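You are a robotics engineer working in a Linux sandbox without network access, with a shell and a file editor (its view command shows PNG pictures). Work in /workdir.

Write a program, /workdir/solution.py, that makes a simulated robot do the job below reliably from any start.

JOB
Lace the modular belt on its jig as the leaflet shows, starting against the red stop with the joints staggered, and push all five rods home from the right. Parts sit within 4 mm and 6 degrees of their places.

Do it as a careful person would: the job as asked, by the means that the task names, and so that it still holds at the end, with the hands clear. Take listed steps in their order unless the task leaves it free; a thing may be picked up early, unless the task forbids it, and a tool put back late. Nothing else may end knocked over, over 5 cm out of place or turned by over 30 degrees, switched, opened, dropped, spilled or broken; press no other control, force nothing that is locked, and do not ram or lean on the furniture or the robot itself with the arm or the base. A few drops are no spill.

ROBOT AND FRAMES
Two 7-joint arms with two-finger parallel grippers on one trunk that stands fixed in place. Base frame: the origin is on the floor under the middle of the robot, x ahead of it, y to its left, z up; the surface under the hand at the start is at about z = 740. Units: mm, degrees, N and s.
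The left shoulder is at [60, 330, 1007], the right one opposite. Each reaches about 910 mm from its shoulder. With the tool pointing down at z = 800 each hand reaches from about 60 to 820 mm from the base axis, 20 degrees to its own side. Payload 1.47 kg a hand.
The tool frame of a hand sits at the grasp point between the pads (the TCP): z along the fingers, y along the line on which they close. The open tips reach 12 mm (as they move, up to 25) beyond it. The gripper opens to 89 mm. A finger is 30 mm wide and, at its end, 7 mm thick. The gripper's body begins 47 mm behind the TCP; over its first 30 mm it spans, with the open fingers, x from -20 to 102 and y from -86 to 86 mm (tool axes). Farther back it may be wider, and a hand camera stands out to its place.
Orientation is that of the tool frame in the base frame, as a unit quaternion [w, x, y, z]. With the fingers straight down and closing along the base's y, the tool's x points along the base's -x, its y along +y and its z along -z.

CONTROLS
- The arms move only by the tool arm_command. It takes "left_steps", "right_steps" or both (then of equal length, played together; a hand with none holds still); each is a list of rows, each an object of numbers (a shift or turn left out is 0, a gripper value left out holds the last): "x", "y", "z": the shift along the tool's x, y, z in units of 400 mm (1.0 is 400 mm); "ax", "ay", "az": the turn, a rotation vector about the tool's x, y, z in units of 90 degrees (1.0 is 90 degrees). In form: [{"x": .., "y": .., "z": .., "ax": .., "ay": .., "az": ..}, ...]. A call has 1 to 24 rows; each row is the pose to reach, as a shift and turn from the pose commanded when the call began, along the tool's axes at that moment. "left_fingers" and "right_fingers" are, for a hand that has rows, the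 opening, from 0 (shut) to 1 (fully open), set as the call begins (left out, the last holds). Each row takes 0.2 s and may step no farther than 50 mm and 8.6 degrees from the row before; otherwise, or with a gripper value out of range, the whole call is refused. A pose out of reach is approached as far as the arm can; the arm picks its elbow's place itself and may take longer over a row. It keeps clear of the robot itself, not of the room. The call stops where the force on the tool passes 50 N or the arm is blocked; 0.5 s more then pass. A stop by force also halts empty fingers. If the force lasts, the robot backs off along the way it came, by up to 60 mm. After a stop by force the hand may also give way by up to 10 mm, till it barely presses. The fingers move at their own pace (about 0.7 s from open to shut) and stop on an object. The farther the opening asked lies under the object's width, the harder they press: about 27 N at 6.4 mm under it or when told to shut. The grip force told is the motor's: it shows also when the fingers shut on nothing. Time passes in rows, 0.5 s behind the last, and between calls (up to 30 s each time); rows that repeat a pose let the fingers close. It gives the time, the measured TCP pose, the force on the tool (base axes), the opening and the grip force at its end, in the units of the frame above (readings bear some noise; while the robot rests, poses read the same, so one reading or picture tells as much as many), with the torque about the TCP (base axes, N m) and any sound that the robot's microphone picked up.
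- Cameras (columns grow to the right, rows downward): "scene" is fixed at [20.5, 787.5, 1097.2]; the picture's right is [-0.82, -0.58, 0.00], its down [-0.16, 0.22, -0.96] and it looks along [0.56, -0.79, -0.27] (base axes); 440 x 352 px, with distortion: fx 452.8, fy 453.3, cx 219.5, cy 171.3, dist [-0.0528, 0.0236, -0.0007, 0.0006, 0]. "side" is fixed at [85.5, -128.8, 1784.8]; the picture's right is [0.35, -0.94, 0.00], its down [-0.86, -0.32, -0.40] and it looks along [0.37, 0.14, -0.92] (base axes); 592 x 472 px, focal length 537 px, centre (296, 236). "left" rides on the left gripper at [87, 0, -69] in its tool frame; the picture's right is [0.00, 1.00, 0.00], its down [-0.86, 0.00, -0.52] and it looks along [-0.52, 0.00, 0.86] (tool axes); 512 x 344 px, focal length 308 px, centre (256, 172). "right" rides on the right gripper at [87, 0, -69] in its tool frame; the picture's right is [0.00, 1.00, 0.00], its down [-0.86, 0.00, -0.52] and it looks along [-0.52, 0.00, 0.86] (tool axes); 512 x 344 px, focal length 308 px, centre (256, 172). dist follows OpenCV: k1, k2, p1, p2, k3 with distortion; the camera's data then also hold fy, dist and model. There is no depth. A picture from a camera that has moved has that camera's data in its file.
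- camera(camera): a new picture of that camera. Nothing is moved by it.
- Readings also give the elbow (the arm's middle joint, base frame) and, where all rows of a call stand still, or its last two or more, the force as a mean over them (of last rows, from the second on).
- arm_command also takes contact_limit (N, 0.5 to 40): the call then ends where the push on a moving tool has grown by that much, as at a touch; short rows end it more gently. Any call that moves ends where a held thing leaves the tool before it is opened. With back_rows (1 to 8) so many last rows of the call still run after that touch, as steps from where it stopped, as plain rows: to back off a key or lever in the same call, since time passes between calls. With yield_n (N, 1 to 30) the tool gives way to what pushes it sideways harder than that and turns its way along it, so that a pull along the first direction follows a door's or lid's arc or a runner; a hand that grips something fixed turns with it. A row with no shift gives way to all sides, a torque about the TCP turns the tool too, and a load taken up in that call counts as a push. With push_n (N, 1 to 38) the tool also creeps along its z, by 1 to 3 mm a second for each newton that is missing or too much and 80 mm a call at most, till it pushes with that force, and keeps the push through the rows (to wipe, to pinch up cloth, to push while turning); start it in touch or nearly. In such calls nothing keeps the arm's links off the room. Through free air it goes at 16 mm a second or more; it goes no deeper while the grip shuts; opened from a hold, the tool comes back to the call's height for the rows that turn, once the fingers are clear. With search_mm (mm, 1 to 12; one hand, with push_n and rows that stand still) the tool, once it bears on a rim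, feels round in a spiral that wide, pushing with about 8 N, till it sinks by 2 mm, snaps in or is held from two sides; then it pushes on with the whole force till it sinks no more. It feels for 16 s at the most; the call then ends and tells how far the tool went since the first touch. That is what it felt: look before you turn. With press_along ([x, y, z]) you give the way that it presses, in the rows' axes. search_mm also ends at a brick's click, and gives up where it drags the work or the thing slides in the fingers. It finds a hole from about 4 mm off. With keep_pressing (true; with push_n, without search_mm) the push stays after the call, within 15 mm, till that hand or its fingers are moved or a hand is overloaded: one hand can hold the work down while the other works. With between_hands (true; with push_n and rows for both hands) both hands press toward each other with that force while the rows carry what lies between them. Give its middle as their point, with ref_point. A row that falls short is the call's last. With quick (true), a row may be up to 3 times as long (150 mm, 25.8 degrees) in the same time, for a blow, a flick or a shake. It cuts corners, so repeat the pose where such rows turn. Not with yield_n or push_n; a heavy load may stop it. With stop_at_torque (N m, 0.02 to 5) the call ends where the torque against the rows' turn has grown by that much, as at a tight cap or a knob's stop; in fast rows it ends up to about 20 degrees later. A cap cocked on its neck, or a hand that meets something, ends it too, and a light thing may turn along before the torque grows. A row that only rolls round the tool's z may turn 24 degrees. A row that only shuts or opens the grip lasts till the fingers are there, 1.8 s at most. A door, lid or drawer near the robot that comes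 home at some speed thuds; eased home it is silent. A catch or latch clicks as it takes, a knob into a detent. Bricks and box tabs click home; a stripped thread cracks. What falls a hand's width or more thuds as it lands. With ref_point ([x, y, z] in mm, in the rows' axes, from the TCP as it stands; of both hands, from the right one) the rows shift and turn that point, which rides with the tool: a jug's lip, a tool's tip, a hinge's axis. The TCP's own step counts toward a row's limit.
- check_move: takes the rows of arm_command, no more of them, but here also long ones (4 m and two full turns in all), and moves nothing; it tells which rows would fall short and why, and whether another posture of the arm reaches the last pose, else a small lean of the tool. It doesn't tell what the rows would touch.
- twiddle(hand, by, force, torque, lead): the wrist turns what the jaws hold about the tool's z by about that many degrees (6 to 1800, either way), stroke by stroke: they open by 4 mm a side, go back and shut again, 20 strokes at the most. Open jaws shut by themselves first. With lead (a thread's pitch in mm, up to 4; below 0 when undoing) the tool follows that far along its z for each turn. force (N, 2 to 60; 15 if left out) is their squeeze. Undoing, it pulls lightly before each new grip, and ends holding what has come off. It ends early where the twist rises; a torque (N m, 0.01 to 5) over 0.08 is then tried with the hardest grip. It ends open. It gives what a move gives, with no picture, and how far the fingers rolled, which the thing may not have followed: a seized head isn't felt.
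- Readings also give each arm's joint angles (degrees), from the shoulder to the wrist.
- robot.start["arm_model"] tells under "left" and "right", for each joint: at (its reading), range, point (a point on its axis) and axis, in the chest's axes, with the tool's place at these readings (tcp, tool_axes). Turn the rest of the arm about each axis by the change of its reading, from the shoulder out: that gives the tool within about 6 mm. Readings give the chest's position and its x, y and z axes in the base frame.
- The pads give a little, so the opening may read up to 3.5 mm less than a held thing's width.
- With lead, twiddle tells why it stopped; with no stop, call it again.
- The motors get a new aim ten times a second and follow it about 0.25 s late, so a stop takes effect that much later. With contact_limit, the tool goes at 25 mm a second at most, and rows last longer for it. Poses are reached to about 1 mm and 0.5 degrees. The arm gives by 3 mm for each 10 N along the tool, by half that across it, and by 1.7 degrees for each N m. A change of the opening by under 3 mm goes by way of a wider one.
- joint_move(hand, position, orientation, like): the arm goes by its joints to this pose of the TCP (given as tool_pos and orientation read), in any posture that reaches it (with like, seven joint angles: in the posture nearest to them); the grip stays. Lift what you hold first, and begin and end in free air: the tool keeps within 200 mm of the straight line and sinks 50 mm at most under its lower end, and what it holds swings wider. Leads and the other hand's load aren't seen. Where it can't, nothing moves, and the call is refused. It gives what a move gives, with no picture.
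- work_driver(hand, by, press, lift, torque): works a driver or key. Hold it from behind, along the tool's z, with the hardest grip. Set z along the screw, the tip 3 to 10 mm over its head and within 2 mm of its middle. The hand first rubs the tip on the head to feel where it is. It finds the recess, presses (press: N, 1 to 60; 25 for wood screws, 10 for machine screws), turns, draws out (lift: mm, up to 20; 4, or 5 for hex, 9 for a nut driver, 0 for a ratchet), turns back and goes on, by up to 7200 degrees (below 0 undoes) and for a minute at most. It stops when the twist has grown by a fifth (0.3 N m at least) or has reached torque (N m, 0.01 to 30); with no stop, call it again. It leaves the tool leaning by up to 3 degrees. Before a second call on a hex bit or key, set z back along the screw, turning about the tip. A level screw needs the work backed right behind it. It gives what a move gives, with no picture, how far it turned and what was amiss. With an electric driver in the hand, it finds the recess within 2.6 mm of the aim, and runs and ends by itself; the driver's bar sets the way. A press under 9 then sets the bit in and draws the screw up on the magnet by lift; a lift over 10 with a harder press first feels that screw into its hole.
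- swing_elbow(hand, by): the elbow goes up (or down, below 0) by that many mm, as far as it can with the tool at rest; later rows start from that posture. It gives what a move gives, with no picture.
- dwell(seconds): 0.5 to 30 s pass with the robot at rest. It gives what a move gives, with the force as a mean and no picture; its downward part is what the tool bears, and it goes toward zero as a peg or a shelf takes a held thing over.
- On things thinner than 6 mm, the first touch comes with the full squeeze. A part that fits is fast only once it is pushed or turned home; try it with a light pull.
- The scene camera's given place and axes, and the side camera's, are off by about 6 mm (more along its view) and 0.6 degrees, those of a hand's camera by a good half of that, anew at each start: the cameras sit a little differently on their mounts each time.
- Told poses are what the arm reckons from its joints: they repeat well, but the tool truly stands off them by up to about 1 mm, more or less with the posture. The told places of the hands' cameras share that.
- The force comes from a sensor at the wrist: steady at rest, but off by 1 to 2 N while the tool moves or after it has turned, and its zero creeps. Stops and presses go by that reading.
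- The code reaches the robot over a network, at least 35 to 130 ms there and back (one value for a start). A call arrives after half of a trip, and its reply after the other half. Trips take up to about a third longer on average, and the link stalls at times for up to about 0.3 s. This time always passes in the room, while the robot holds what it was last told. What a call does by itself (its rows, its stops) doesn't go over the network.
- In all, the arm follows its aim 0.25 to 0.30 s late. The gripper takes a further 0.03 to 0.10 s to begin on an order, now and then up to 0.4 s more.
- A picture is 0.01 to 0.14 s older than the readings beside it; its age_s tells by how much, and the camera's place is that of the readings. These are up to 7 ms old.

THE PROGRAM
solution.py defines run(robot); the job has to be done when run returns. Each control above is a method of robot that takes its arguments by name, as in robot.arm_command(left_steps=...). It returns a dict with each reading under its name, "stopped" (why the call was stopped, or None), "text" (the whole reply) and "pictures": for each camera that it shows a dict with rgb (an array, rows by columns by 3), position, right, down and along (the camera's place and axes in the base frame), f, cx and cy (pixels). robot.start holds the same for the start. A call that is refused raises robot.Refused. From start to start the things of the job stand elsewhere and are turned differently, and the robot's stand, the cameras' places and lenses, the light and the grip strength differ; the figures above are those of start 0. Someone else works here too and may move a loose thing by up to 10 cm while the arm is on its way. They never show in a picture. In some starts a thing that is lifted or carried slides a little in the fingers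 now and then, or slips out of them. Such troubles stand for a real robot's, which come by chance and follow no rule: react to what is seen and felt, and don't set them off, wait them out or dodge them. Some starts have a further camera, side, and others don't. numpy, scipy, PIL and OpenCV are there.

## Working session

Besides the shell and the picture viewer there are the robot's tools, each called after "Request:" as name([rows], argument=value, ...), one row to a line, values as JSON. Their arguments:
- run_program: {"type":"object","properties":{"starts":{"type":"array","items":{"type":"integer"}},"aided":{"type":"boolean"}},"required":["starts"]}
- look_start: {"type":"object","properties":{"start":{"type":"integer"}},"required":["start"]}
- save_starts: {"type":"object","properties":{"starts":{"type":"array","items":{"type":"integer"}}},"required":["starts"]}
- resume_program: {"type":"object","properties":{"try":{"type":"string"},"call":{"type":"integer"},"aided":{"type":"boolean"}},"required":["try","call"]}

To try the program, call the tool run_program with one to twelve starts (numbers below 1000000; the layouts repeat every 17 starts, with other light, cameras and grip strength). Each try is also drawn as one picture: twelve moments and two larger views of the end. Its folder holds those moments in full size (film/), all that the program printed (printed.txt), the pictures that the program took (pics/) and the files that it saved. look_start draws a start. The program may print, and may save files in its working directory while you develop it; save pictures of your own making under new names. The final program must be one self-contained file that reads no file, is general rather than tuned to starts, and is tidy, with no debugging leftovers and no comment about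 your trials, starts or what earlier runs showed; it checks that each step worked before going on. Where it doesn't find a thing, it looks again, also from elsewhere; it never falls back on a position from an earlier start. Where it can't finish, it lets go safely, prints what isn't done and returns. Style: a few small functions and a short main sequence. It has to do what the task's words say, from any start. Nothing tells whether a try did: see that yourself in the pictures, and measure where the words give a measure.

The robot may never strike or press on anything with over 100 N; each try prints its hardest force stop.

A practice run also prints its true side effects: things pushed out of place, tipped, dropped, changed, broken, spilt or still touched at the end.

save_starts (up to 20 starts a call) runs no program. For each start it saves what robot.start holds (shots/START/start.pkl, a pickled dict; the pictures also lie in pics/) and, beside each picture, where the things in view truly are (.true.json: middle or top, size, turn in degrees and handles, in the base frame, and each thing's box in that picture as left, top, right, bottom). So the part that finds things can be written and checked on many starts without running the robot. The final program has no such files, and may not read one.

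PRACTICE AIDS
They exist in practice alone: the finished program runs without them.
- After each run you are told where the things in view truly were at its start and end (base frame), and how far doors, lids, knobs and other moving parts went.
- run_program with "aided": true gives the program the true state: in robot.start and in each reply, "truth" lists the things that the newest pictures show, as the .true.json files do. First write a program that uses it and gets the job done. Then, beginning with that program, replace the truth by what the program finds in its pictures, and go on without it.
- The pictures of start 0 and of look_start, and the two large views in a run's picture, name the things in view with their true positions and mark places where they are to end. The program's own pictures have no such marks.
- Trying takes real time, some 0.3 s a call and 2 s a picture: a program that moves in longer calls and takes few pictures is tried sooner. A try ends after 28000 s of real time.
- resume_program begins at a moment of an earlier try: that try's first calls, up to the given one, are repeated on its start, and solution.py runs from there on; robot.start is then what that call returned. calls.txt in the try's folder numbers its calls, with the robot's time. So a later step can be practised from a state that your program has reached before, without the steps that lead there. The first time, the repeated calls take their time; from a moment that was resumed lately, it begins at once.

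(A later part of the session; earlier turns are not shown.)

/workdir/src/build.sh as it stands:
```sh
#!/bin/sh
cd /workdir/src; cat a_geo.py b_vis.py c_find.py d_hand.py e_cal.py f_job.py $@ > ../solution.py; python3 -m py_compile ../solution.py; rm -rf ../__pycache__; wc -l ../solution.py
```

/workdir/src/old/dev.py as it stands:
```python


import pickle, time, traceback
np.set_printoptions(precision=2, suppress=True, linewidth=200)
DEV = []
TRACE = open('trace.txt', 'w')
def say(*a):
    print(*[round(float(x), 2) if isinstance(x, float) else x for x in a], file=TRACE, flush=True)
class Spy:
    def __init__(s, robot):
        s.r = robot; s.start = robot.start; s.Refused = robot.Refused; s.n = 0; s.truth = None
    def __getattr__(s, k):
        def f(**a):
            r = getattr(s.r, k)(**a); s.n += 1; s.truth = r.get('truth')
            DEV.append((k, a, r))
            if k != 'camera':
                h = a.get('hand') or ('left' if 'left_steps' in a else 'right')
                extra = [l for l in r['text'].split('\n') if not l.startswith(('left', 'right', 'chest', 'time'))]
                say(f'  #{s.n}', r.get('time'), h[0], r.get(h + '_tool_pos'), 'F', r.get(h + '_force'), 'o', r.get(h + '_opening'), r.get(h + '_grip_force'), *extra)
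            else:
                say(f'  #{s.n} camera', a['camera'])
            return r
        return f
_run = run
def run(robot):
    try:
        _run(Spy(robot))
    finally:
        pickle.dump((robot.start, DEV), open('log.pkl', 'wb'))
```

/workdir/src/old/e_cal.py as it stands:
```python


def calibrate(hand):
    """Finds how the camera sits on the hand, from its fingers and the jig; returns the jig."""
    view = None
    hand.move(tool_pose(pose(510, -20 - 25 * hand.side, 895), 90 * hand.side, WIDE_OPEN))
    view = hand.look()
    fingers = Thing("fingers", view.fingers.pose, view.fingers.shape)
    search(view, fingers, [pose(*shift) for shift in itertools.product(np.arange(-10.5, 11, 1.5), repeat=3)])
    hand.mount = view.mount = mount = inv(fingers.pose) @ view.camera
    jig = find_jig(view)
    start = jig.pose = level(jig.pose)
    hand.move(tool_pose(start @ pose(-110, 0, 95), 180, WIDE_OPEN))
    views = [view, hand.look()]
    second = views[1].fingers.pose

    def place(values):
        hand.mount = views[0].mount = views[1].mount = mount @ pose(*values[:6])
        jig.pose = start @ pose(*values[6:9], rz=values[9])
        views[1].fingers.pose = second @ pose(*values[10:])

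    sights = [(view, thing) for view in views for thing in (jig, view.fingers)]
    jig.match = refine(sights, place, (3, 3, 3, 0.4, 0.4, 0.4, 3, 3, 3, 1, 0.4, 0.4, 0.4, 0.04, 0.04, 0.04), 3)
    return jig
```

```bash
cd /workdir/src && cat c_find.py d_hand.py e_cal.py
```

```text
# ---------------------------------------------------------------- finding things

FLAT = (5, 5, 0.7, 0, 0, 5)


def blobs(view, mask, z):
    """The pose (y toward the thinner end), length and width of each patch of a mask on the plane at z."""
    for contour in cv2.findContours(mask.astype(np.uint8), cv2.RETR_EXTERNAL, cv2.CHAIN_APPROX_NONE)[0]:
        if len(contour) > 60:
            points = view.on_plane(contour[:, 0].astype(float), z)
            middle, sides, angle = cv2.minAreaRect(points[:, :2].astype(np.float32))
            where = pose(*middle, z, rz=angle + 90 * (sides[0] > sides[1]))
            across, along, _ = apply(inv(where), points).T
            back, front = (np.ptp(across[along * end > max(sides) / 2 - 9]) for end in (-1, 1))
            yield where @ pose(rz=180 * (front > back)), max(sides), min(sides)


def find_jig(view):
    """The jig, known by its red stop, or None."""
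    red, green, blue = view.image.transpose(2, 0, 1) + 8
    jigs = []
    for middle, length, width in blobs(view, (red > 1.8 * green) & (green < 1.4 * blue), 9):
        if 120 < length < 190 and width < 35:
            for turn in (0, 180):
                jig = Thing("jig", middle @ pose(rz=turn) @ pose(-4, 4, -9))
                search(view, jig, [pose(x, y, z, rz=a) for x in range(-6, 7, 3) for y in range(-18, 19, 3)
                                   for z in (-5, 0, 5) for a in range(-3, 4)])
                fit([view], jig, (5, 5, 5, 0.5, 0.5, 2), 7)
                jigs.append(jig)
    return max((jig for jig in jigs if jig.match > 0.55), key=lambda jig: jig.match, default=None)


def plan_view(view, z, middle, radius):
    """The edge field of the plane at z from above, at 2 mm a pixel."""
    span = np.arange(-radius, radius, 1.0)
    points = np.stack([*np.meshgrid(middle[0] + span, middle[1] + span), np.full((len(span),) * 2, z)], -1)
    pixels = view.project(points)
    clear = np.ones(view.image.shape[:2], np.uint8)
    for solid in view.fingers.shape.solids:
        outline = view.project(apply(view.fingers.pose, solid.reshape(-1, 3)))
        cv2.fillConvexPoly(clear, cv2.convexHull(outline.astype(np.int32)), 0)
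    clear = cv2.remap(cv2.erode(clear, np.ones((7, 7))), pixels.astype(np.float32), None, cv2.INTER_NEAREST)
    return halved(edge_field(view.colours(pixels), 0.7) * (clear * view.inside(pixels)))


def halved(field):
    return (field[::2, ::2] + field[1::2, ::2] + field[::2, 1::2] + field[1::2, 1::2]) / 4


@functools.cache
def outline_template(size, turn):
    """The edge field of a module's top face, as plan_view() would show it."""
    image = np.zeros((472, 472, 3), np.float32)
    for solid in SHAPES[size + " belt"].solids:
        corners = (apply(pose(59, 59, rz=turn), solid.reshape(-1, 3))[:, :2] * 4).astype(np.int32)
        cv2.fillConvexPoly(image, cv2.convexHull(corners), (12, 12, 12))
    field = halved(edge_field(cv2.resize(image, (118, 118), interpolation=cv2.INTER_AREA), 0.3))
    return field / abs(field).sum()


def module_guesses(field, size):
    """Places (x, y, turn) in a plan view that look like a module's outline, the best first."""
    turns = range(-90, 90, 4)
    scores = np.array([fftconvolve(field, outline_template(size, turn).conj(), "same").real for turn in turns])
    best = scores.max(0)
    rows, columns = np.nonzero((best > 0.08) & (best == cv2.dilate(best, np.ones((9, 9)))))
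    peaks = sorted(zip(rows, columns), key=lambda peak: -best[peak])[:40]
    return [(2 * column + 0.5, 2 * row + 0.5, turns[scores[:, row, column].argmax()]) for row, column in peaks]


def module_kind(view, where, size, others):
    """The kind of module that the colour at this place stands for, or None."""
    half = half_length(size) - 5
    points = apply(where, [(x, y, THICKNESS) for x in (-8, 8) for y in np.linspace(-half, half, 8)])
    pixels, distances = view.project(points), norm(points - view.camera[:3, 3], axis=1)
    pixels = pixels[view.inside(pixels) & (view.cast(pixels, [view.fingers, *others])[0] > distances)]
    if len(pixels) < 8:
        return None
    red, green, blue = view.colours(pixels[None])[0].T + 5
    is_blue, is_bright = blue > 1.8 * red, green > 0.68 * np.percentile(view.image[..., 1], 80)
    is_plain = ~is_blue & (red < 1.4 * blue)
    if np.mean(is_plain & is_bright) > 0.6:
        return size + " flight"
    return size + " belt" if np.mean(is_blue if size == "long" else is_plain & ~is_bright) > 0.8 else None


def footprint(thing, margin=0.0):
    """The corners of a box around a thing, at its mean height."""
    low, high = thing.shape.points.min(0) - margin, thing.shape.points.max(0) + margin
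    corners = (low[0], low[1]), (high[0], low[1]), (high[0], high[1]), (low[0], high[1])
    return apply(thing.pose, [(x, y, (low[2] + high[2]) / 2) for x, y in corners])


def overlap(a, b, margin=-10):
    outlines = [footprint(thing, 0 if thing.kind == "rod" else margin)[:, :2].astype(np.float32) for thing in (a, b)]
    return cv2.intersectConvexConvex(*outlines)[0] > 0


def best_fit(view, kind, guesses, spread, others=()):
    """A thing of this kind, fitted from that guess at its pose which ends up matching best."""
    return max((Thing(kind, guess) for guess in guesses), key=lambda thing: fit([view], thing, spread, 3, others))


def find_modules(view, z, middle, radius, others=()):
    """The modules that lie flat at height z within radius of middle."""
    field, guesses = plan_view(view, z + THICKNESS, middle, radius), []
    for size in ("long", "short"):
        for x, y, turn in module_guesses(field, size):
            where = pose(middle[0] - radius + x, middle[1] - radius + y, z, rz=turn)
            kind = module_kind(view, where, size, others)
            if kind and not any(other.match > 0.8 and overlap(Thing(kind, where), other) for other in guesses):
                guesses.append(best_fit(view, kind, [where], FLAT, others))
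    found = []
    for module in sorted(guesses, key=lambda m: (0.6 - m.match) * half_length(m.kind)):
        if module.match > 0.68 and not any(overlap(module, other) for other in found):
            found.append(module)
    return [module for module in found if view.shows(footprint(module))]


def orange(colours):
    red, green, blue = np.moveaxis(colours, -1, 0) + 8
    return (red > 1.6 * green) & (green > 1.25 * blue)


def rod_ends(view):
    """Head and tip of each loose rod that shows in its whole length, as if it lay at the rack's height."""
    red = view.image[..., 0]
    mask = orange(view.image) & (red > 0.6 * np.percentile(red, 80))
    for middle, length, width in blobs(view, mask, RACK_HEIGHT - PLATE_HEIGHT):
        ends = apply(middle, [(0, -length / 2, 0), (0, length / 2, 0)])
        if 115 < length < 210 and width < 20 and view.shows(ends + unit(ends - ends[::-1]) * 2):
            yield ends


def rod_between(head, tip):
    x, y, z = unit(tip - head)
    middle = pose(*(head + tip) / 2, rz=np.degrees(np.arctan2(-x, y))) @ pose(rx=np.degrees(np.arcsin(z)))
    return middle @ pose(y=(ROD_HEAD - ROD_LENGTH) / 2)


def find_rods(view):
    return [Thing("rod", rod_between(*ends)) for ends in rod_ends(view)]


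def fit_rod(views, rod):
    """Sets right the heights of the ends of a rod from the first view, by the second; returns the match."""
    first, second = views
    pixels = first.project(min(rod_ends(first), key=lambda ends: apart(rod_between(*ends), rod.pose)))
    heights = np.array(list(itertools.product(range(-28, 28, 3), repeat=2)))
    search(second, rod, [inv(rod.pose) @ rod_between(*first.on_plane(pixels, z[:, None])) for z in heights])
    return fit(views, rod, (3, 5, 3, 3, 0, 3), 4)


# ---------------------------------------------------------------- the hands

LEFT, RIGHT = 1, -1
WIDE_OPEN = 89.0
ELBOW_UP = [0, 0, 0, 120, 0, 60, -90]
CLEAR_HEIGHT = 75.0  # of the TCP; the finger tips then pass over the flights
WORK_SPACE = pose(620, 0, TABLE_Z + PLATE_HEIGHT)  # stands in for the jig's frame while the jig is sought


def tool_pose(where, turn, opening):
    """The tool pointing down, with the middle of its finger tips at the given pose."""
    return where @ pose(z=tip_reach(opening), rz=turn) @ pose(ry=180)


def nearest_on_path(path, point):
    places = []
    for start, end in zip(path, path[1:]):
        change, offset = coordinates(inv(start) @ end), coordinates(inv(start) @ point)
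        places.append(start @ pose(*change * np.clip(offset @ change / (change @ change + 1e-9), 0, 1)))
    return min(places, key=lambda place: norm(coordinates(inv(place) @ point)))


class Hand:
    def __init__(self, robot, side):
        self.robot, self.side, self.name = robot, side, "left" if side == LEFT else "right"
        self.mount, self.view = CAMERA_MOUNT, None
        self.base = inv(WORK_SPACE)  # the base frame, as this hand's camera finds it from the jig
        self.read(robot.start)
        self.aim = self.told  # the commanded pose, from which the robot counts the next rows

    @property
    def pose(self):
        return self.base @ self.told

    def read(self, reply):
        w, x, y, z = reply[self.name + "_orientation"]
        self.told = pose(*reply[self.name + "_tool_pos"], *Rotation.from_quat([x, y, z, w]).as_rotvec(degrees=True))
        self.opening, self.joints = reply[self.name + "_opening"], reply[self.name + "_joint angles"]

    def command(self, rows, **options):
        """Sends poses in the base frame as one call; returns whether it ran to its end."""
        steps = [coordinates(inv(self.aim) @ row) / [400, 400, 400, 90, 90, 90] for row in rows]
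        options[self.name + "_steps"] = [dict(zip(("x", "y", "z", "ax", "ay", "az"), map(float, s))) for s in steps]
        reply = self.robot.arm_command(**options)
        self.read(reply)
        aim = nearest_on_path([self.aim, *rows], self.told) if reply["stopped"] else rows[-1]
        miss = coordinates(inv(aim) @ self.told)
        astray = norm(miss) > 7 + options.get("contact_limit", 0)
        self.aim = self.told if astray else aim @ pose(*miss.clip(-1, 1) * [0.2, 0.2, 0.2, 0.05, 0.05, 0.05])
        return not (astray or reply["stopped"])

    def move(self, *targets, step=40, **options):
        """Goes through the targets in straight lines, step mm a row; returns whether nothing stopped it."""
        rows = [self.aim]
        for target in targets:
            change = coordinates(inv(self.base @ rows[-1]) @ target)
            count = int(max(norm(change[:3]) / step, norm(change[3:]) / 8.3)) + 1
            if norm(change) > step / 8 or target is targets[-1]:
                rows += [rows[-1] @ pose(*change * (k + 1) / count) for k in range(count)]
        rows.append(rows[-1])
        return all(self.command(rows[i:i + 24], **options) for i in range(1, len(rows), 24))

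    def feel(self, *targets, step=5, force=5):
        """Goes slowly through the targets till it touches something; returns how far it is from the last."""
        self.move(*targets, step=step, contact_limit=force)
        return apart(self.pose, targets[-1])

    def turn_of(self, tool):
        """The heading of a tool pose, counted within the range of this wrist."""
        return ((heading(tool) * self.side + 30) % 360 - 30) * self.side

    def travel(self, target, opening=None, height=CLEAR_HEIGHT, via=()):
        """Goes up, across by way of some (x, y) and down to the target, rolling the wrist on its way."""
        up, over = (at_height(end, max(height, end[2, 3])) for end in (self.pose, target))
        corners = [np.r_[corner, height] for corner in via] or [(up + over)[:3, 3] / 2]
        lengths = np.cumsum(norm(np.diff([up[:3, 3], *corners, over[:3, 3]], axis=0), axis=1) + 1)
        turns = np.interp(lengths, (0, lengths[-1]), (self.turn_of(up), self.turn_of(over)))
        between = [pose(*corner, rz=turn) @ pose(ry=180) for corner, turn in zip(corners, turns)]
        return self.move(up, *between, over, target, **self.fingers(opening))

    def fingers(self, opening):
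        return {} if opening is None else {self.name + "_fingers": opening / WIDE_OPEN}

    def grip(self, opening):
        self.command([self.aim] * 2, **self.fingers(opening))

    def holds(self, width):
        return abs(self.opening - width) < 3

    def park(self):
        rest = tool_pose(pose(-120, 290 * self.side, 150), 90 * self.side, WIDE_OPEN)
        if apart(self.pose, rest) > 60:
            self.travel(rest)
        if abs(self.joints[2]) > 45:
            self.unwind()

    def unwind(self):
        """Brings the elbow back over the shoulder, with the tool ending where it is."""
        x, y, z, w = Rotation.from_matrix(self.aim[:3, :3]).as_quat().tolist()
        with contextlib.suppress(self.robot.Refused):
            self.read(self.robot.joint_move(hand=self.name, position=self.aim[:3, 3].tolist(),
                                            orientation=[w, x, y, z], like=ELBOW_UP))

    def look(self):
        picture = self.robot.camera(camera=self.name)["pictures"][self.name]
        self.view = View(picture, self.pose, self.opening, self.mount)
        return self.view


# ---------------------------------------------------------------- the bench

class Trouble(Exception):
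    """The job cannot be carried on."""


def sight_jig(hand):
    """Looks about till the jig shows; returns the view and the jig. The fingers tell how the camera sits."""
    for x, y, z in ((-115, -45, 125), (-115, -45, 190), (-40, -45, 190), (-190, -45, 190), (-115, 80, 220)):
        hand.travel(tool_pose(pose(x, y * hand.side, z), 90 * hand.side, WIDE_OPEN), WIDE_OPEN)
        view = hand.look()
        fingers = Thing("fingers", view.fingers.pose, view.fingers.shape)
        search(view, fingers, [pose(*shift) for shift in itertools.product(np.arange(-10.5, 11, 1.5), repeat=3)])
        view.mount = inv(fingers.pose) @ view.camera
        jig = find_jig(view)
        if jig:
            return view, jig
    raise Trouble("the jig is nowhere to be seen")


def calibrate(hand):
    """Finds how the camera sits on the hand and where the jig stands, from two views."""
    first, jig = sight_jig(hand)
    start = jig.pose = level(jig.pose)
    mount = hand.mount = first.mount
    hand.travel(tool_pose(start @ pose(-110, 0, 95), 180, WIDE_OPEN))
    second = hand.look()

    def place(values):
        hand.mount = first.mount = second.mount = mount @ pose(*values[:6])
        jig.pose = start @ pose(*values[6:9], rz=values[9])
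        second.fingers.pose = hand.pose @ pose(*values[10:])

    sights = [(view, thing) for view in (first, second) for thing in (jig, view.fingers)]
    if refine(sights, place, (3, 3, 3, 0.4, 0.4, 0.4, 3, 3, 3, 1, 0.4, 0.4, 0.4, 0.04, 0.04, 0.04), 3) < 0.45:
        raise Trouble("the pictures of the jig disagree")
    hand.base = inv(jig.pose) @ hand.base


class Bench:
    """The hands, and what is known of the things."""

    def __init__(self, robot):
        self.hands = {side: Hand(robot, side) for side in (LEFT, RIGHT)}
        self.jig = Thing("jig", pose())
        self.loose, self.belt, self.rods = [], [], []

    @property
    def built(self):
        return [self.jig, *self.belt, *self.rods]

    def use(self, side):
        """The hand of that side, with the other one out of its way."""
        self.hands[-side].park()
        return self.hands[side]

    def look_at_jig(self, hand, *things):
        """A close view, set right by what it shows of the jig."""
        view, jig = hand.look(), Thing("jig", pose())
        if track(view, jig, (0.3, 0.3, 0.3, 0, 0, 0), 2, [*self.belt[-6:], *things], 0.5):
            hand.base = inv(jig.pose) @ hand.base
            view.fingers.pose = hand.pose
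        return view

    def note(self, view, radius):
        """Takes note of the loose things in a view, and returns them."""
        found = find_rods(view)
        middle = view.on_plane(view.centre[None], -PLATE_HEIGHT)[0]
        found += [module for module in find_modules(view, -PLATE_HEIGHT, middle, radius, [self.jig])
                  if not overlap(module, self.jig)]
        if abs(middle[1]) < HALF_LANE + 30:
            found += [module for module in find_modules(view, 0, (-PLATE_LENGTH / 2, 0), 170, [self.jig])
                      if overlap(module, self.jig) and not any(overlap(module, laid) for laid in self.belt)]
        self.loose = found + [old for old in self.loose if not any(overlap(old, new) for new in found)]
        return found
```

```bash
cd /workdir/src && cat f_job.py dev.py
```

```text
# ---------------------------------------------------------------- fetching things

MODULE_WIDTH, ROD_WIDTH = 2 * HALF_DEPTH, 2 * ROD_RADIUS
LOOKOUTS = [(-110, 140, 200), (-110, 290, 200), (-150, -25, 130), (10, 110, 160), (-230, 130, 160),
            (-20, 290, 160), (-230, 290, 160), (-110, 420, 200)]


def grasp(hand, thing, shift=0.0):
    """The tool's pose for lifting a thing: across a rod's shaft, or across a module's knuckles."""
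    if thing.kind == "rod":
        tips = thing.pose @ pose(0, 68 + shift, -6)
        floor = 0 if abs(tips[1, 3]) < HALF_LANE else -PLATE_HEIGHT
        return tool_pose(at_height(tips, max(tips[2, 3], floor + 0.3)), -90, ROD_WIDTH)
    turn = 90 * hand.side + 180 * (abs(heading(thing.pose)) > 90)
    return tool_pose(thing.pose @ pose(0, shift, 2), turn, MODULE_WIDTH)


def width_of(thing):
    return ROD_WIDTH if thing.kind == "rod" else MODULE_WIDTH


def approach(bench, kind, goal):
    """Brings an open hand over the loose thing of this kind that is nearest to goal; returns both."""
    sides = (RIGHT, LEFT) if kind == "rod" else (LEFT, RIGHT)
    lookouts = itertools.product(LOOKOUTS, sides)
    for _ in range(3 * len(LOOKOUTS)):
        known = [thing for thing in bench.loose if thing.kind == kind]
        if known:
            thing = min(known, key=lambda thing: norm(footprint(thing).mean(0) - goal[:3, 3]))
            bench.loose.remove(thing)
            hand = bench.use(RIGHT if kind == "rod" or thing.pose[1, 3] < -HALF_LANE else LEFT)
            aside = pose(15, -55) if kind == "rod" else pose(-12)
            hand.travel(pose(z=80) @ grasp(hand, thing) @ aside, width_of(thing) + 10)
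            for seen in bench.note(hand.look(), 130):
                if seen.kind == kind and apart(seen.pose, thing.pose) < 20:
                    return hand, seen
        else:
            for (x, y, z), side in itertools.islice(lookouts, 1):
                hand = bench.use(side)
                hand.travel(tool_pose(pose(x, y * side, z), 90 * side, WIDE_OPEN), WIDE_OPEN)
                bench.note(hand.look(), 280)
    raise Trouble(f"no {kind} is to be seen")


def clearance(points, things):
    """About how far the points keep from the things."""
    return min((apply(inv(thing.pose), points) @ normals.T - offsets).max(1).min()
               for thing in things for normals, offsets in thing.shape.planes)


def pick(bench, hand, thing, shift):
    """Grips a thing near that far from its middle, where the fingers have room; returns whether it holds."""
    opening = width_of(thing) + 10
    around = [other for other in bench.loose + bench.belt if 0 < apart(other.pose, thing.pose) < 170] + [bench.jig]
    points = finger_shape(opening).points[::2]

    def merit(option):
        return min(clearance(apply(grasp(hand, thing, option), points), around), 4) - 0.05 * abs(option - shift)

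    shift = max(range(-12, 13, 3), key=merit)
    hand.travel(pose(z=32) @ grasp(hand, thing, shift), height=hand.pose[2, 3])
    views = [hand.view, hand.look()]
    seen = (fit_rod(views, thing) if thing.kind == "rod" else fit(views, thing, FLAT, 3, around)) > 0.55
    tool = grasp(hand, thing, shift)
    if seen and hand.feel(pose(z=23) @ tool, tool) < 4:
        hand.grip(0)
        if hand.holds(width_of(thing)):
            return True
        hand.grip(opening)
    hand.move(pose(z=50) @ hand.pose)
    return False


def draw_clear(bench, hand, module):
    """Draws a gripped module out from under the jig's overhanging edge."""
    def trouble(shift):
        moved = Thing(module.kind, shift @ module.pose)
        crowded = any(overlap(moved, other, 1) for other in bench.loose if other is not module)
        return overlap(moved, bench.jig, 2.5), crowded, norm(shift[:3, 3])

    if module.pose[2, 3] < -PLATE_HEIGHT / 2 and overlap(module, bench.jig, 2.5):
        shift = min((pose(*spot, 1) for radius in range(3, 46, 3) for spot in arc(0, 0, radius, 0, 330, 12)), key=trouble)
        hand.feel(shift @ hand.pose)


def let_go(hand):
    """Sets down whatever the fingers hold, where they are, and lifts them clear."""
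    if hand.opening > 2:
        hand.feel(at_height(hand.pose, tip_reach(hand.opening) - PLATE_HEIGHT + 1), force=3)
        hand.grip(min(hand.opening + 8, WIDE_OPEN))
    hand.move(at_height(hand.pose, CLEAR_HEIGHT))


def see_in_hand(bench, hand, thing):
    """Finds how a held thing lies in the fingers, should it have slid."""
    view = bench.look_at_jig(hand, thing)
    if fit([view], thing, (1, 1, 0.3, 0.2, 0.2, 0.5), 3, bench.built) < 0.8:
        slid = Thing(thing.kind, thing.pose)
        pivot = inv(thing.pose) @ hand.pose @ pose(z=tip_reach(hand.opening) - 5)
        search(view, slid, [pivot @ pose(x, 0, z, ry=tilt) @ inv(pivot)
                            for x in range(-20, 21, 2) for z in (-3, 0, 3) for tilt in range(-30, 31, 3)])
        if fit([view], slid, (1, 3, 2, 3, 4 * (thing.kind != "rod"), 1), 4, bench.built) > thing.match + 0.1:
            thing.pose, thing.match = slid.pose, slid.match


def carry(bench, hand, thing, target, height, via=()):
    """Lifts a gripped thing and carries it to the target; returns whether it is still held."""
    hold = inv(hand.pose) @ thing.pose
    draw_clear(bench, hand, thing)
    lifted = hand.move(at_height(hand.pose, height), step=20) and hand.holds(width_of(thing))
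    if lifted and hand.travel(target @ inv(hold), height=height, via=via) and hand.holds(width_of(thing)):
        thing.pose = hand.pose @ hold
        see_in_hand(bench, hand, thing)
        return True
    thing.pose = level(hand.pose @ hold)
    thing.pose = at_height(thing.pose, 0 if overlap(thing, bench.jig) else -PLATE_HEIGHT)
    hand.grip(0)
    let_go(hand)
    return False


# ---------------------------------------------------------------- laying modules

FIRST_ROW, BELT_SHIFT = 26.3, 0.8
KNUCKLE_OPENING = 17.0


def module_place(row, side):
    y = 3 * KNUCKLE_PITCH - 0.4 - half_length(ROWS[row][side == RIGHT])
    return pose(-FIRST_ROW - PITCH * row, side * y + BELT_SHIFT)


def knuckle_grasp(where):
    """The tool's pose for holding a module by one of its rear knuckles."""
    return tool_pose(where @ pose(-29, -KNUCKLE_PITCH / 4, 5.3), 180, KNUCKLE_WIDTH)


def set_down(bench, hand, module):
    """Carries a module past the belt and sets it on the plate behind its place; returns whether that worked."""
    (x, y), (start_x, start_y) = module.place[:2, 3], module.pose[:2, 3]
    spot = pose(max(x - MODULE_WIDTH, 12 - PLATE_LENGTH), y - BELT_SHIFT - 2.5 * np.sign(y))
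    beside = np.sign(start_y) * (HALF_LANE + 60)
    via = [(start_x, max(start_y, beside, key=abs)), (spot[0, 3], beside)] if start_x > spot[0, 3] + 15 else []
    if abs(heading(module.pose)) > 90:
        module.pose = module.pose @ pose(rz=180)
    if not carry(bench, hand, module, pose(z=17) @ spot, 45, via):
        return False
    shift = spot @ inv(level(module.pose))
    hand.feel(at_height(shift @ hand.pose, hand.pose[2, 3] - 3), pose(z=-1.5) @ shift @ hand.pose, force=3)
    hand.grip(MODULE_WIDTH + 8)
    hand.move(at_height(hand.pose, CLEAR_HEIGHT))
    module.pose = spot
    return True


def take_by_knuckle(bench, hand, module):
    """Grips the module on the plate by a rear knuckle; returns whether it holds."""
    hand.travel(pose(z=16) @ knuckle_grasp(module.pose), KNUCKLE_OPENING)
    for _ in range(3):
        if not track(bench.look_at_jig(hand, module), module, FLAT, 4, bench.built, 0.62):
            break
        tool = knuckle_grasp(module.pose)
        if hand.feel(pose(z=11) @ tool, tool, step=4, force=4) < 2.5:
            hand.grip(0)
            if hand.holds(KNUCKLE_WIDTH):
                return True
            hand.grip(KNUCKLE_OPENING)
        hand.move(pose(z=16) @ tool)
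    hand.move(at_height(hand.pose, CLEAR_HEIGHT))
    return False


def offset(module, x):
    """How far the point at x on a module's middle line is ahead of its place, and to the left of it."""
    return apply(inv(module.place) @ module.pose, (x, 0, THICKNESS / 2))[:2] - (x, 0)


def sideways_aims(module, neighbours):
    """The offsets at which a module has most play as its knuckles enter, and at which it is to stay."""
    ahead = [offset(other, -PITCH / 2)[1] for other in neighbours if other.place[0, 3] > module.place[0, 3]]
    beside = [offset(other, 0)[1] for other in neighbours if other.place[0, 3] == module.place[0, 3]]
    entry = (max(ahead) + min(ahead + beside)) / 2 if ahead else sum(beside)
    return entry, beside[0] if beside else 0.7 * entry


def slide_in(bench, hand, module):
    """Slides the held module along the plate into its place; returns whether it got there."""
    neighbours = [other for other in bench.belt[-3:] if other.place[0, 3] - module.place[0, 3] < 1.5 * PITCH and
                  abs(other.place - module.place)[1, 3] < half_length(other.kind) + half_length(module.kind) + 2]
    height, hold = hand.pose[2, 3] + 0.6, inv(knuckle_grasp(pose()))
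    # A right module passes a tooth of the jig with its outer side, then its neighbour with its inner one.
    run_up = [(-31, 1.5), (-26, -2), (-20, -2)] if module.place[1, 3] < 0 else [(-30, 0), (-20, 0)]

    def slide(spots):
        module.pose = hand.pose @ hold
        home = hand.pose[:2, 3] - offset(module, PITCH / 2)
        hand.feel(*[pose(*home + spot, height, rx=180) for spot in spots], step=4)
        module.pose = hand.pose @ hold

    slide(run_up)
    for attempt, dither in enumerate((0, 0, 0, 0.4, -0.4, 0, 0.8, -0.8, 0.3, -0.3, 0, 0)):
        view = bench.look_at_jig(hand, module)
        for thing in (*neighbours, module):
            track(view, thing, (2, 1, 0.5, 0.2, 0.2, 1), 2.5, [*bench.built, module])
        hold = inv(hand.pose) @ module.pose
        (x, y), (entry, stay) = offset(module, 0), sideways_aims(module, neighbours)
        if x > -1.4 - 0.1 * attempt and abs(y - stay) < 0.35 + 0.1 * attempt:
            return True
        way = run_up + [(-17.5, entry + dither), (-11, entry + dither), (-6, stay), (0.3, stay)]
        slide([spot for spot in way if spot[0] > min(x - 6, -7)])
    return False


def lay_module(bench, row, side):
    kind, place = ROWS[row][side == RIGHT], module_place(row, side)
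    for shift in (0, 0, 9, -9, 0, 6, -6, 0):
        hand, module = approach(bench, kind, place @ pose(-MODULE_WIDTH))
        module.place = place
        if pick(bench, hand, module, shift) and set_down(bench, hand, module) and take_by_knuckle(bench, hand, module):
            seated = slide_in(bench, hand, module)
            hand.grip(KNUCKLE_OPENING - 1)
            hand.move(pose(z=12) @ hand.pose, at_height(hand.pose, CLEAR_HEIGHT), step=20)
            if not seated:
                raise Trouble(f"the {kind} does not go into its place")
            bench.loose.remove(module)
            bench.belt.append(module)
            return
    raise Trouble(f"the {kind} could not be brought to the jig")


# ---------------------------------------------------------------- lacing

def rod_place(bench):
    """Where the rod belongs that joins the last two rows."""
    x = np.mean([apply(bench.belt[index].pose, (way * PITCH / 2, 0, 0))[0] for index, way in ((-1, 1), (-3, -1))])
    return pose(x, BELT_SHIFT + 0.4 - 3 * KNUCKLE_PITCH, THICKNESS / 2)


def thread(bench, hand, rod):
    """Leads the held rod a third of its length into the knuckles; returns whether it went in."""
    low = footprint(rod)[:, 1].max() < -HALF_LANE and abs(heading(rod.pose)) < 30
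    if not carry(bench, hand, rod, rod.place @ pose(0, -ROD_LENGTH - 8, 15), 45 if low else CLEAR_HEIGHT):
        return False
    hold = inv(hand.pose) @ rod.pose
    depth = -inv(hold)[1, 3] - 30
    for x, z in ((0, 0), (0, 2), (0, -2), (2, 0), (-2, 0)):
        before, inside = (rod.place @ pose(x, y, z) @ inv(hold) for y in (-ROD_LENGTH - 6, depth))
        if hand.feel(before, inside, force=8) < 8:
            hand.grip(ROD_WIDTH + 12)
            rod.pose = hand.pose @ hold
            return True
    hand.move(before, pose(y=-25) @ before)
    let_go(hand)
    return False


def push_home(bench, hand, rod):
    """Pushes the rod's head with the shut fingers till it stops; returns whether it is seen to be home."""
    def behind_head(y):
        return tool_pose(rod.place @ pose(0, y - ROD_HEAD - 16, -5), -90, 0)

    out = (rod.pose - rod.place)[1, 3]
    hand.move(behind_head(out - 10))
    hand.grip(0)
    for force in (6, 12, 20):
        hand.feel(behind_head(-4), behind_head(force), force=force)
        if (hand.pose - behind_head(0))[1, 3] > -1.5:
            break
    hand.move(pose(y=-5) @ hand.pose, at_height(pose(y=-5) @ hand.pose, CLEAR_HEIGHT))
    rod.pose = rod.place
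    view = bench.look_at_jig(hand, rod)
    for module in bench.belt[-4:]:
        track(view, module, (2, 1, 0.3, 0, 0, 1), 2.5, bench.built)
    return head_is_home(view, rod)


def head_is_home(view, rod):
    head, beyond = view.project(apply(rod.place, [(0, 1 - ROD_HEAD, 5), (0, -2.5 - ROD_HEAD, 5)]))
    across = np.outer(np.arange(-5, 6), (1, 0))
    seen = orange(view.colours(np.array([head + across, beyond + across]))).any(1)
    return seen[0] and not seen[1]


def lace(bench):
    place = rod_place(bench)
    for shift in (0, 0, 9, -9, 0, 6, -6, 0):
        hand, rod = approach(bench, "rod", place)
        rod.place = place
        if pick(bench, hand, rod, shift) and thread(bench, hand, rod):
            if not push_home(bench, hand, rod):
                raise Trouble("the rod does not go home")
            bench.loose.remove(rod)
            bench.rods.append(rod)
            return
    raise Trouble("no rod could be threaded")


def run(robot):
    bench = Bench(robot)
    try:
        for side in (RIGHT, LEFT):
            calibrate(bench.use(side))
        for row in range(len(ROWS)):
            for side in (LEFT, RIGHT):
                lay_module(bench, row, side)
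            if row > 0:
                lace(bench)
    except (Trouble, robot.Refused) as trouble:
        print(f"Not done: {trouble}; {len(bench.belt)} of 12 modules are laid, {len(bench.rods)} of 5 rods are home.")
    for hand in bench.hands.values():
        hand.park()


import pickle, time, traceback, sys
np.set_printoptions(precision=2, suppress=True, linewidth=200)
DEV = []
TRACE = globals().get('TRACE') or open('trace.txt', 'w')
def say(*a):
    print(*[round(float(x), 2) if isinstance(x, float) else x for x in a], file=TRACE, flush=True)
def show(t):
    return f'{t.kind} {coordinates(t.pose)} m{t.match:.2f}'
class Spy:
    def __init__(s, robot):
        s.r = robot; s.start = robot.start; s.Refused = robot.Refused; s.n = 0
    def __getattr__(s, k):
        def f(**a):
            r = getattr(s.r, k)(**a); s.n += 1
            DEV.append((k, a, r))
            g = sys._getframe(1)
            while g.f_code.co_name in ('command', 'move', '<genexpr>', 'feel', 'travel', 'grip', 'look', 'look_at_jig', 'w', 'slide'): g = g.f_back
            if k != 'camera':
                h = a.get('hand') or ('left' if 'left_steps' in a else 'right')
                extra = [l[:110] for l in r['text'].split('\n') if not l.startswith(('left', 'right', 'chest', 'time'))]
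                say(f'  #{s.n}', g.f_code.co_name, r.get('time'), h[0], r.get(h + '_tool_pos'), 'F', r.get(h + '_force'), 'o', r.get(h + '_opening'), *extra)
            else:
                say(f'  #{s.n}', g.f_code.co_name, 'camera', a['camera'])
            return r
        return f
def wrap(name, after):
    f = globals()[name]
    def w(*a, **k):
        r = f(*a, **k); after(r, *a); return r
    globals()[name] = w
wrap('track', lambda r, v, t, *a: say('    track', show(t), r))
wrap('calibrate', lambda r, h: say('CAL', h.name, coordinates(inv(h.base)), coordinates(inv(CAMERA_MOUNT) @ h.mount)))
wrap('approach', lambda r, *a: say('APPROACH', r[0].name, show(r[1])))
wrap('find_modules', lambda r, *a: say('    found', [f'{t.kind} {t.pose[:3, 3].round()} {t.match:.2f}' for t in r]))
wrap('find_rods', lambda r, *a: r and say('    rods', [show(t) for t in r]))
wrap('sideways_aims', lambda r, m, n: say('  AIMS at', offset(m, 0), 'front', offset(m, 19), 'aims', np.array(r), [offset(o, -19) for o in n]))
for _n in ('see_in_hand', 'pick', 'carry', 'set_down', 'take_by_knuckle', 'slide_in', 'thread', 'push_home'):
    wrap(_n, lambda r, b, h, t, *a, _n=_n: say(_n.upper(), r, show(t)))
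_run = run
def run(robot):
    t0 = time.time()
    try:
        _run(Spy(robot))
    finally:
        say('real', time.time() - t0, time.ctime(t0))
        if not globals().get('REPLAY'): pickle.dump((robot.start, DEV), open('log.pkl', 'wb'))
```

```bash
cd /workdir/src && ./build.sh dev.py && nproc && free -g && df -h /workdir | tail -1 && ls /workdir/runs && du -sh /workdir/runs
```

```text
1044 ../solution.py
2
               total        used        free      shared  buff/cache   available
Mem:               3           0           3           0           0           3
Swap:              0           0           0
/dev/vda        252G  1.7G   80G   3% /
002_start0
003_start0
004_start0
005_start0
006_start1
006_start2
261M	/workdir/runs
```

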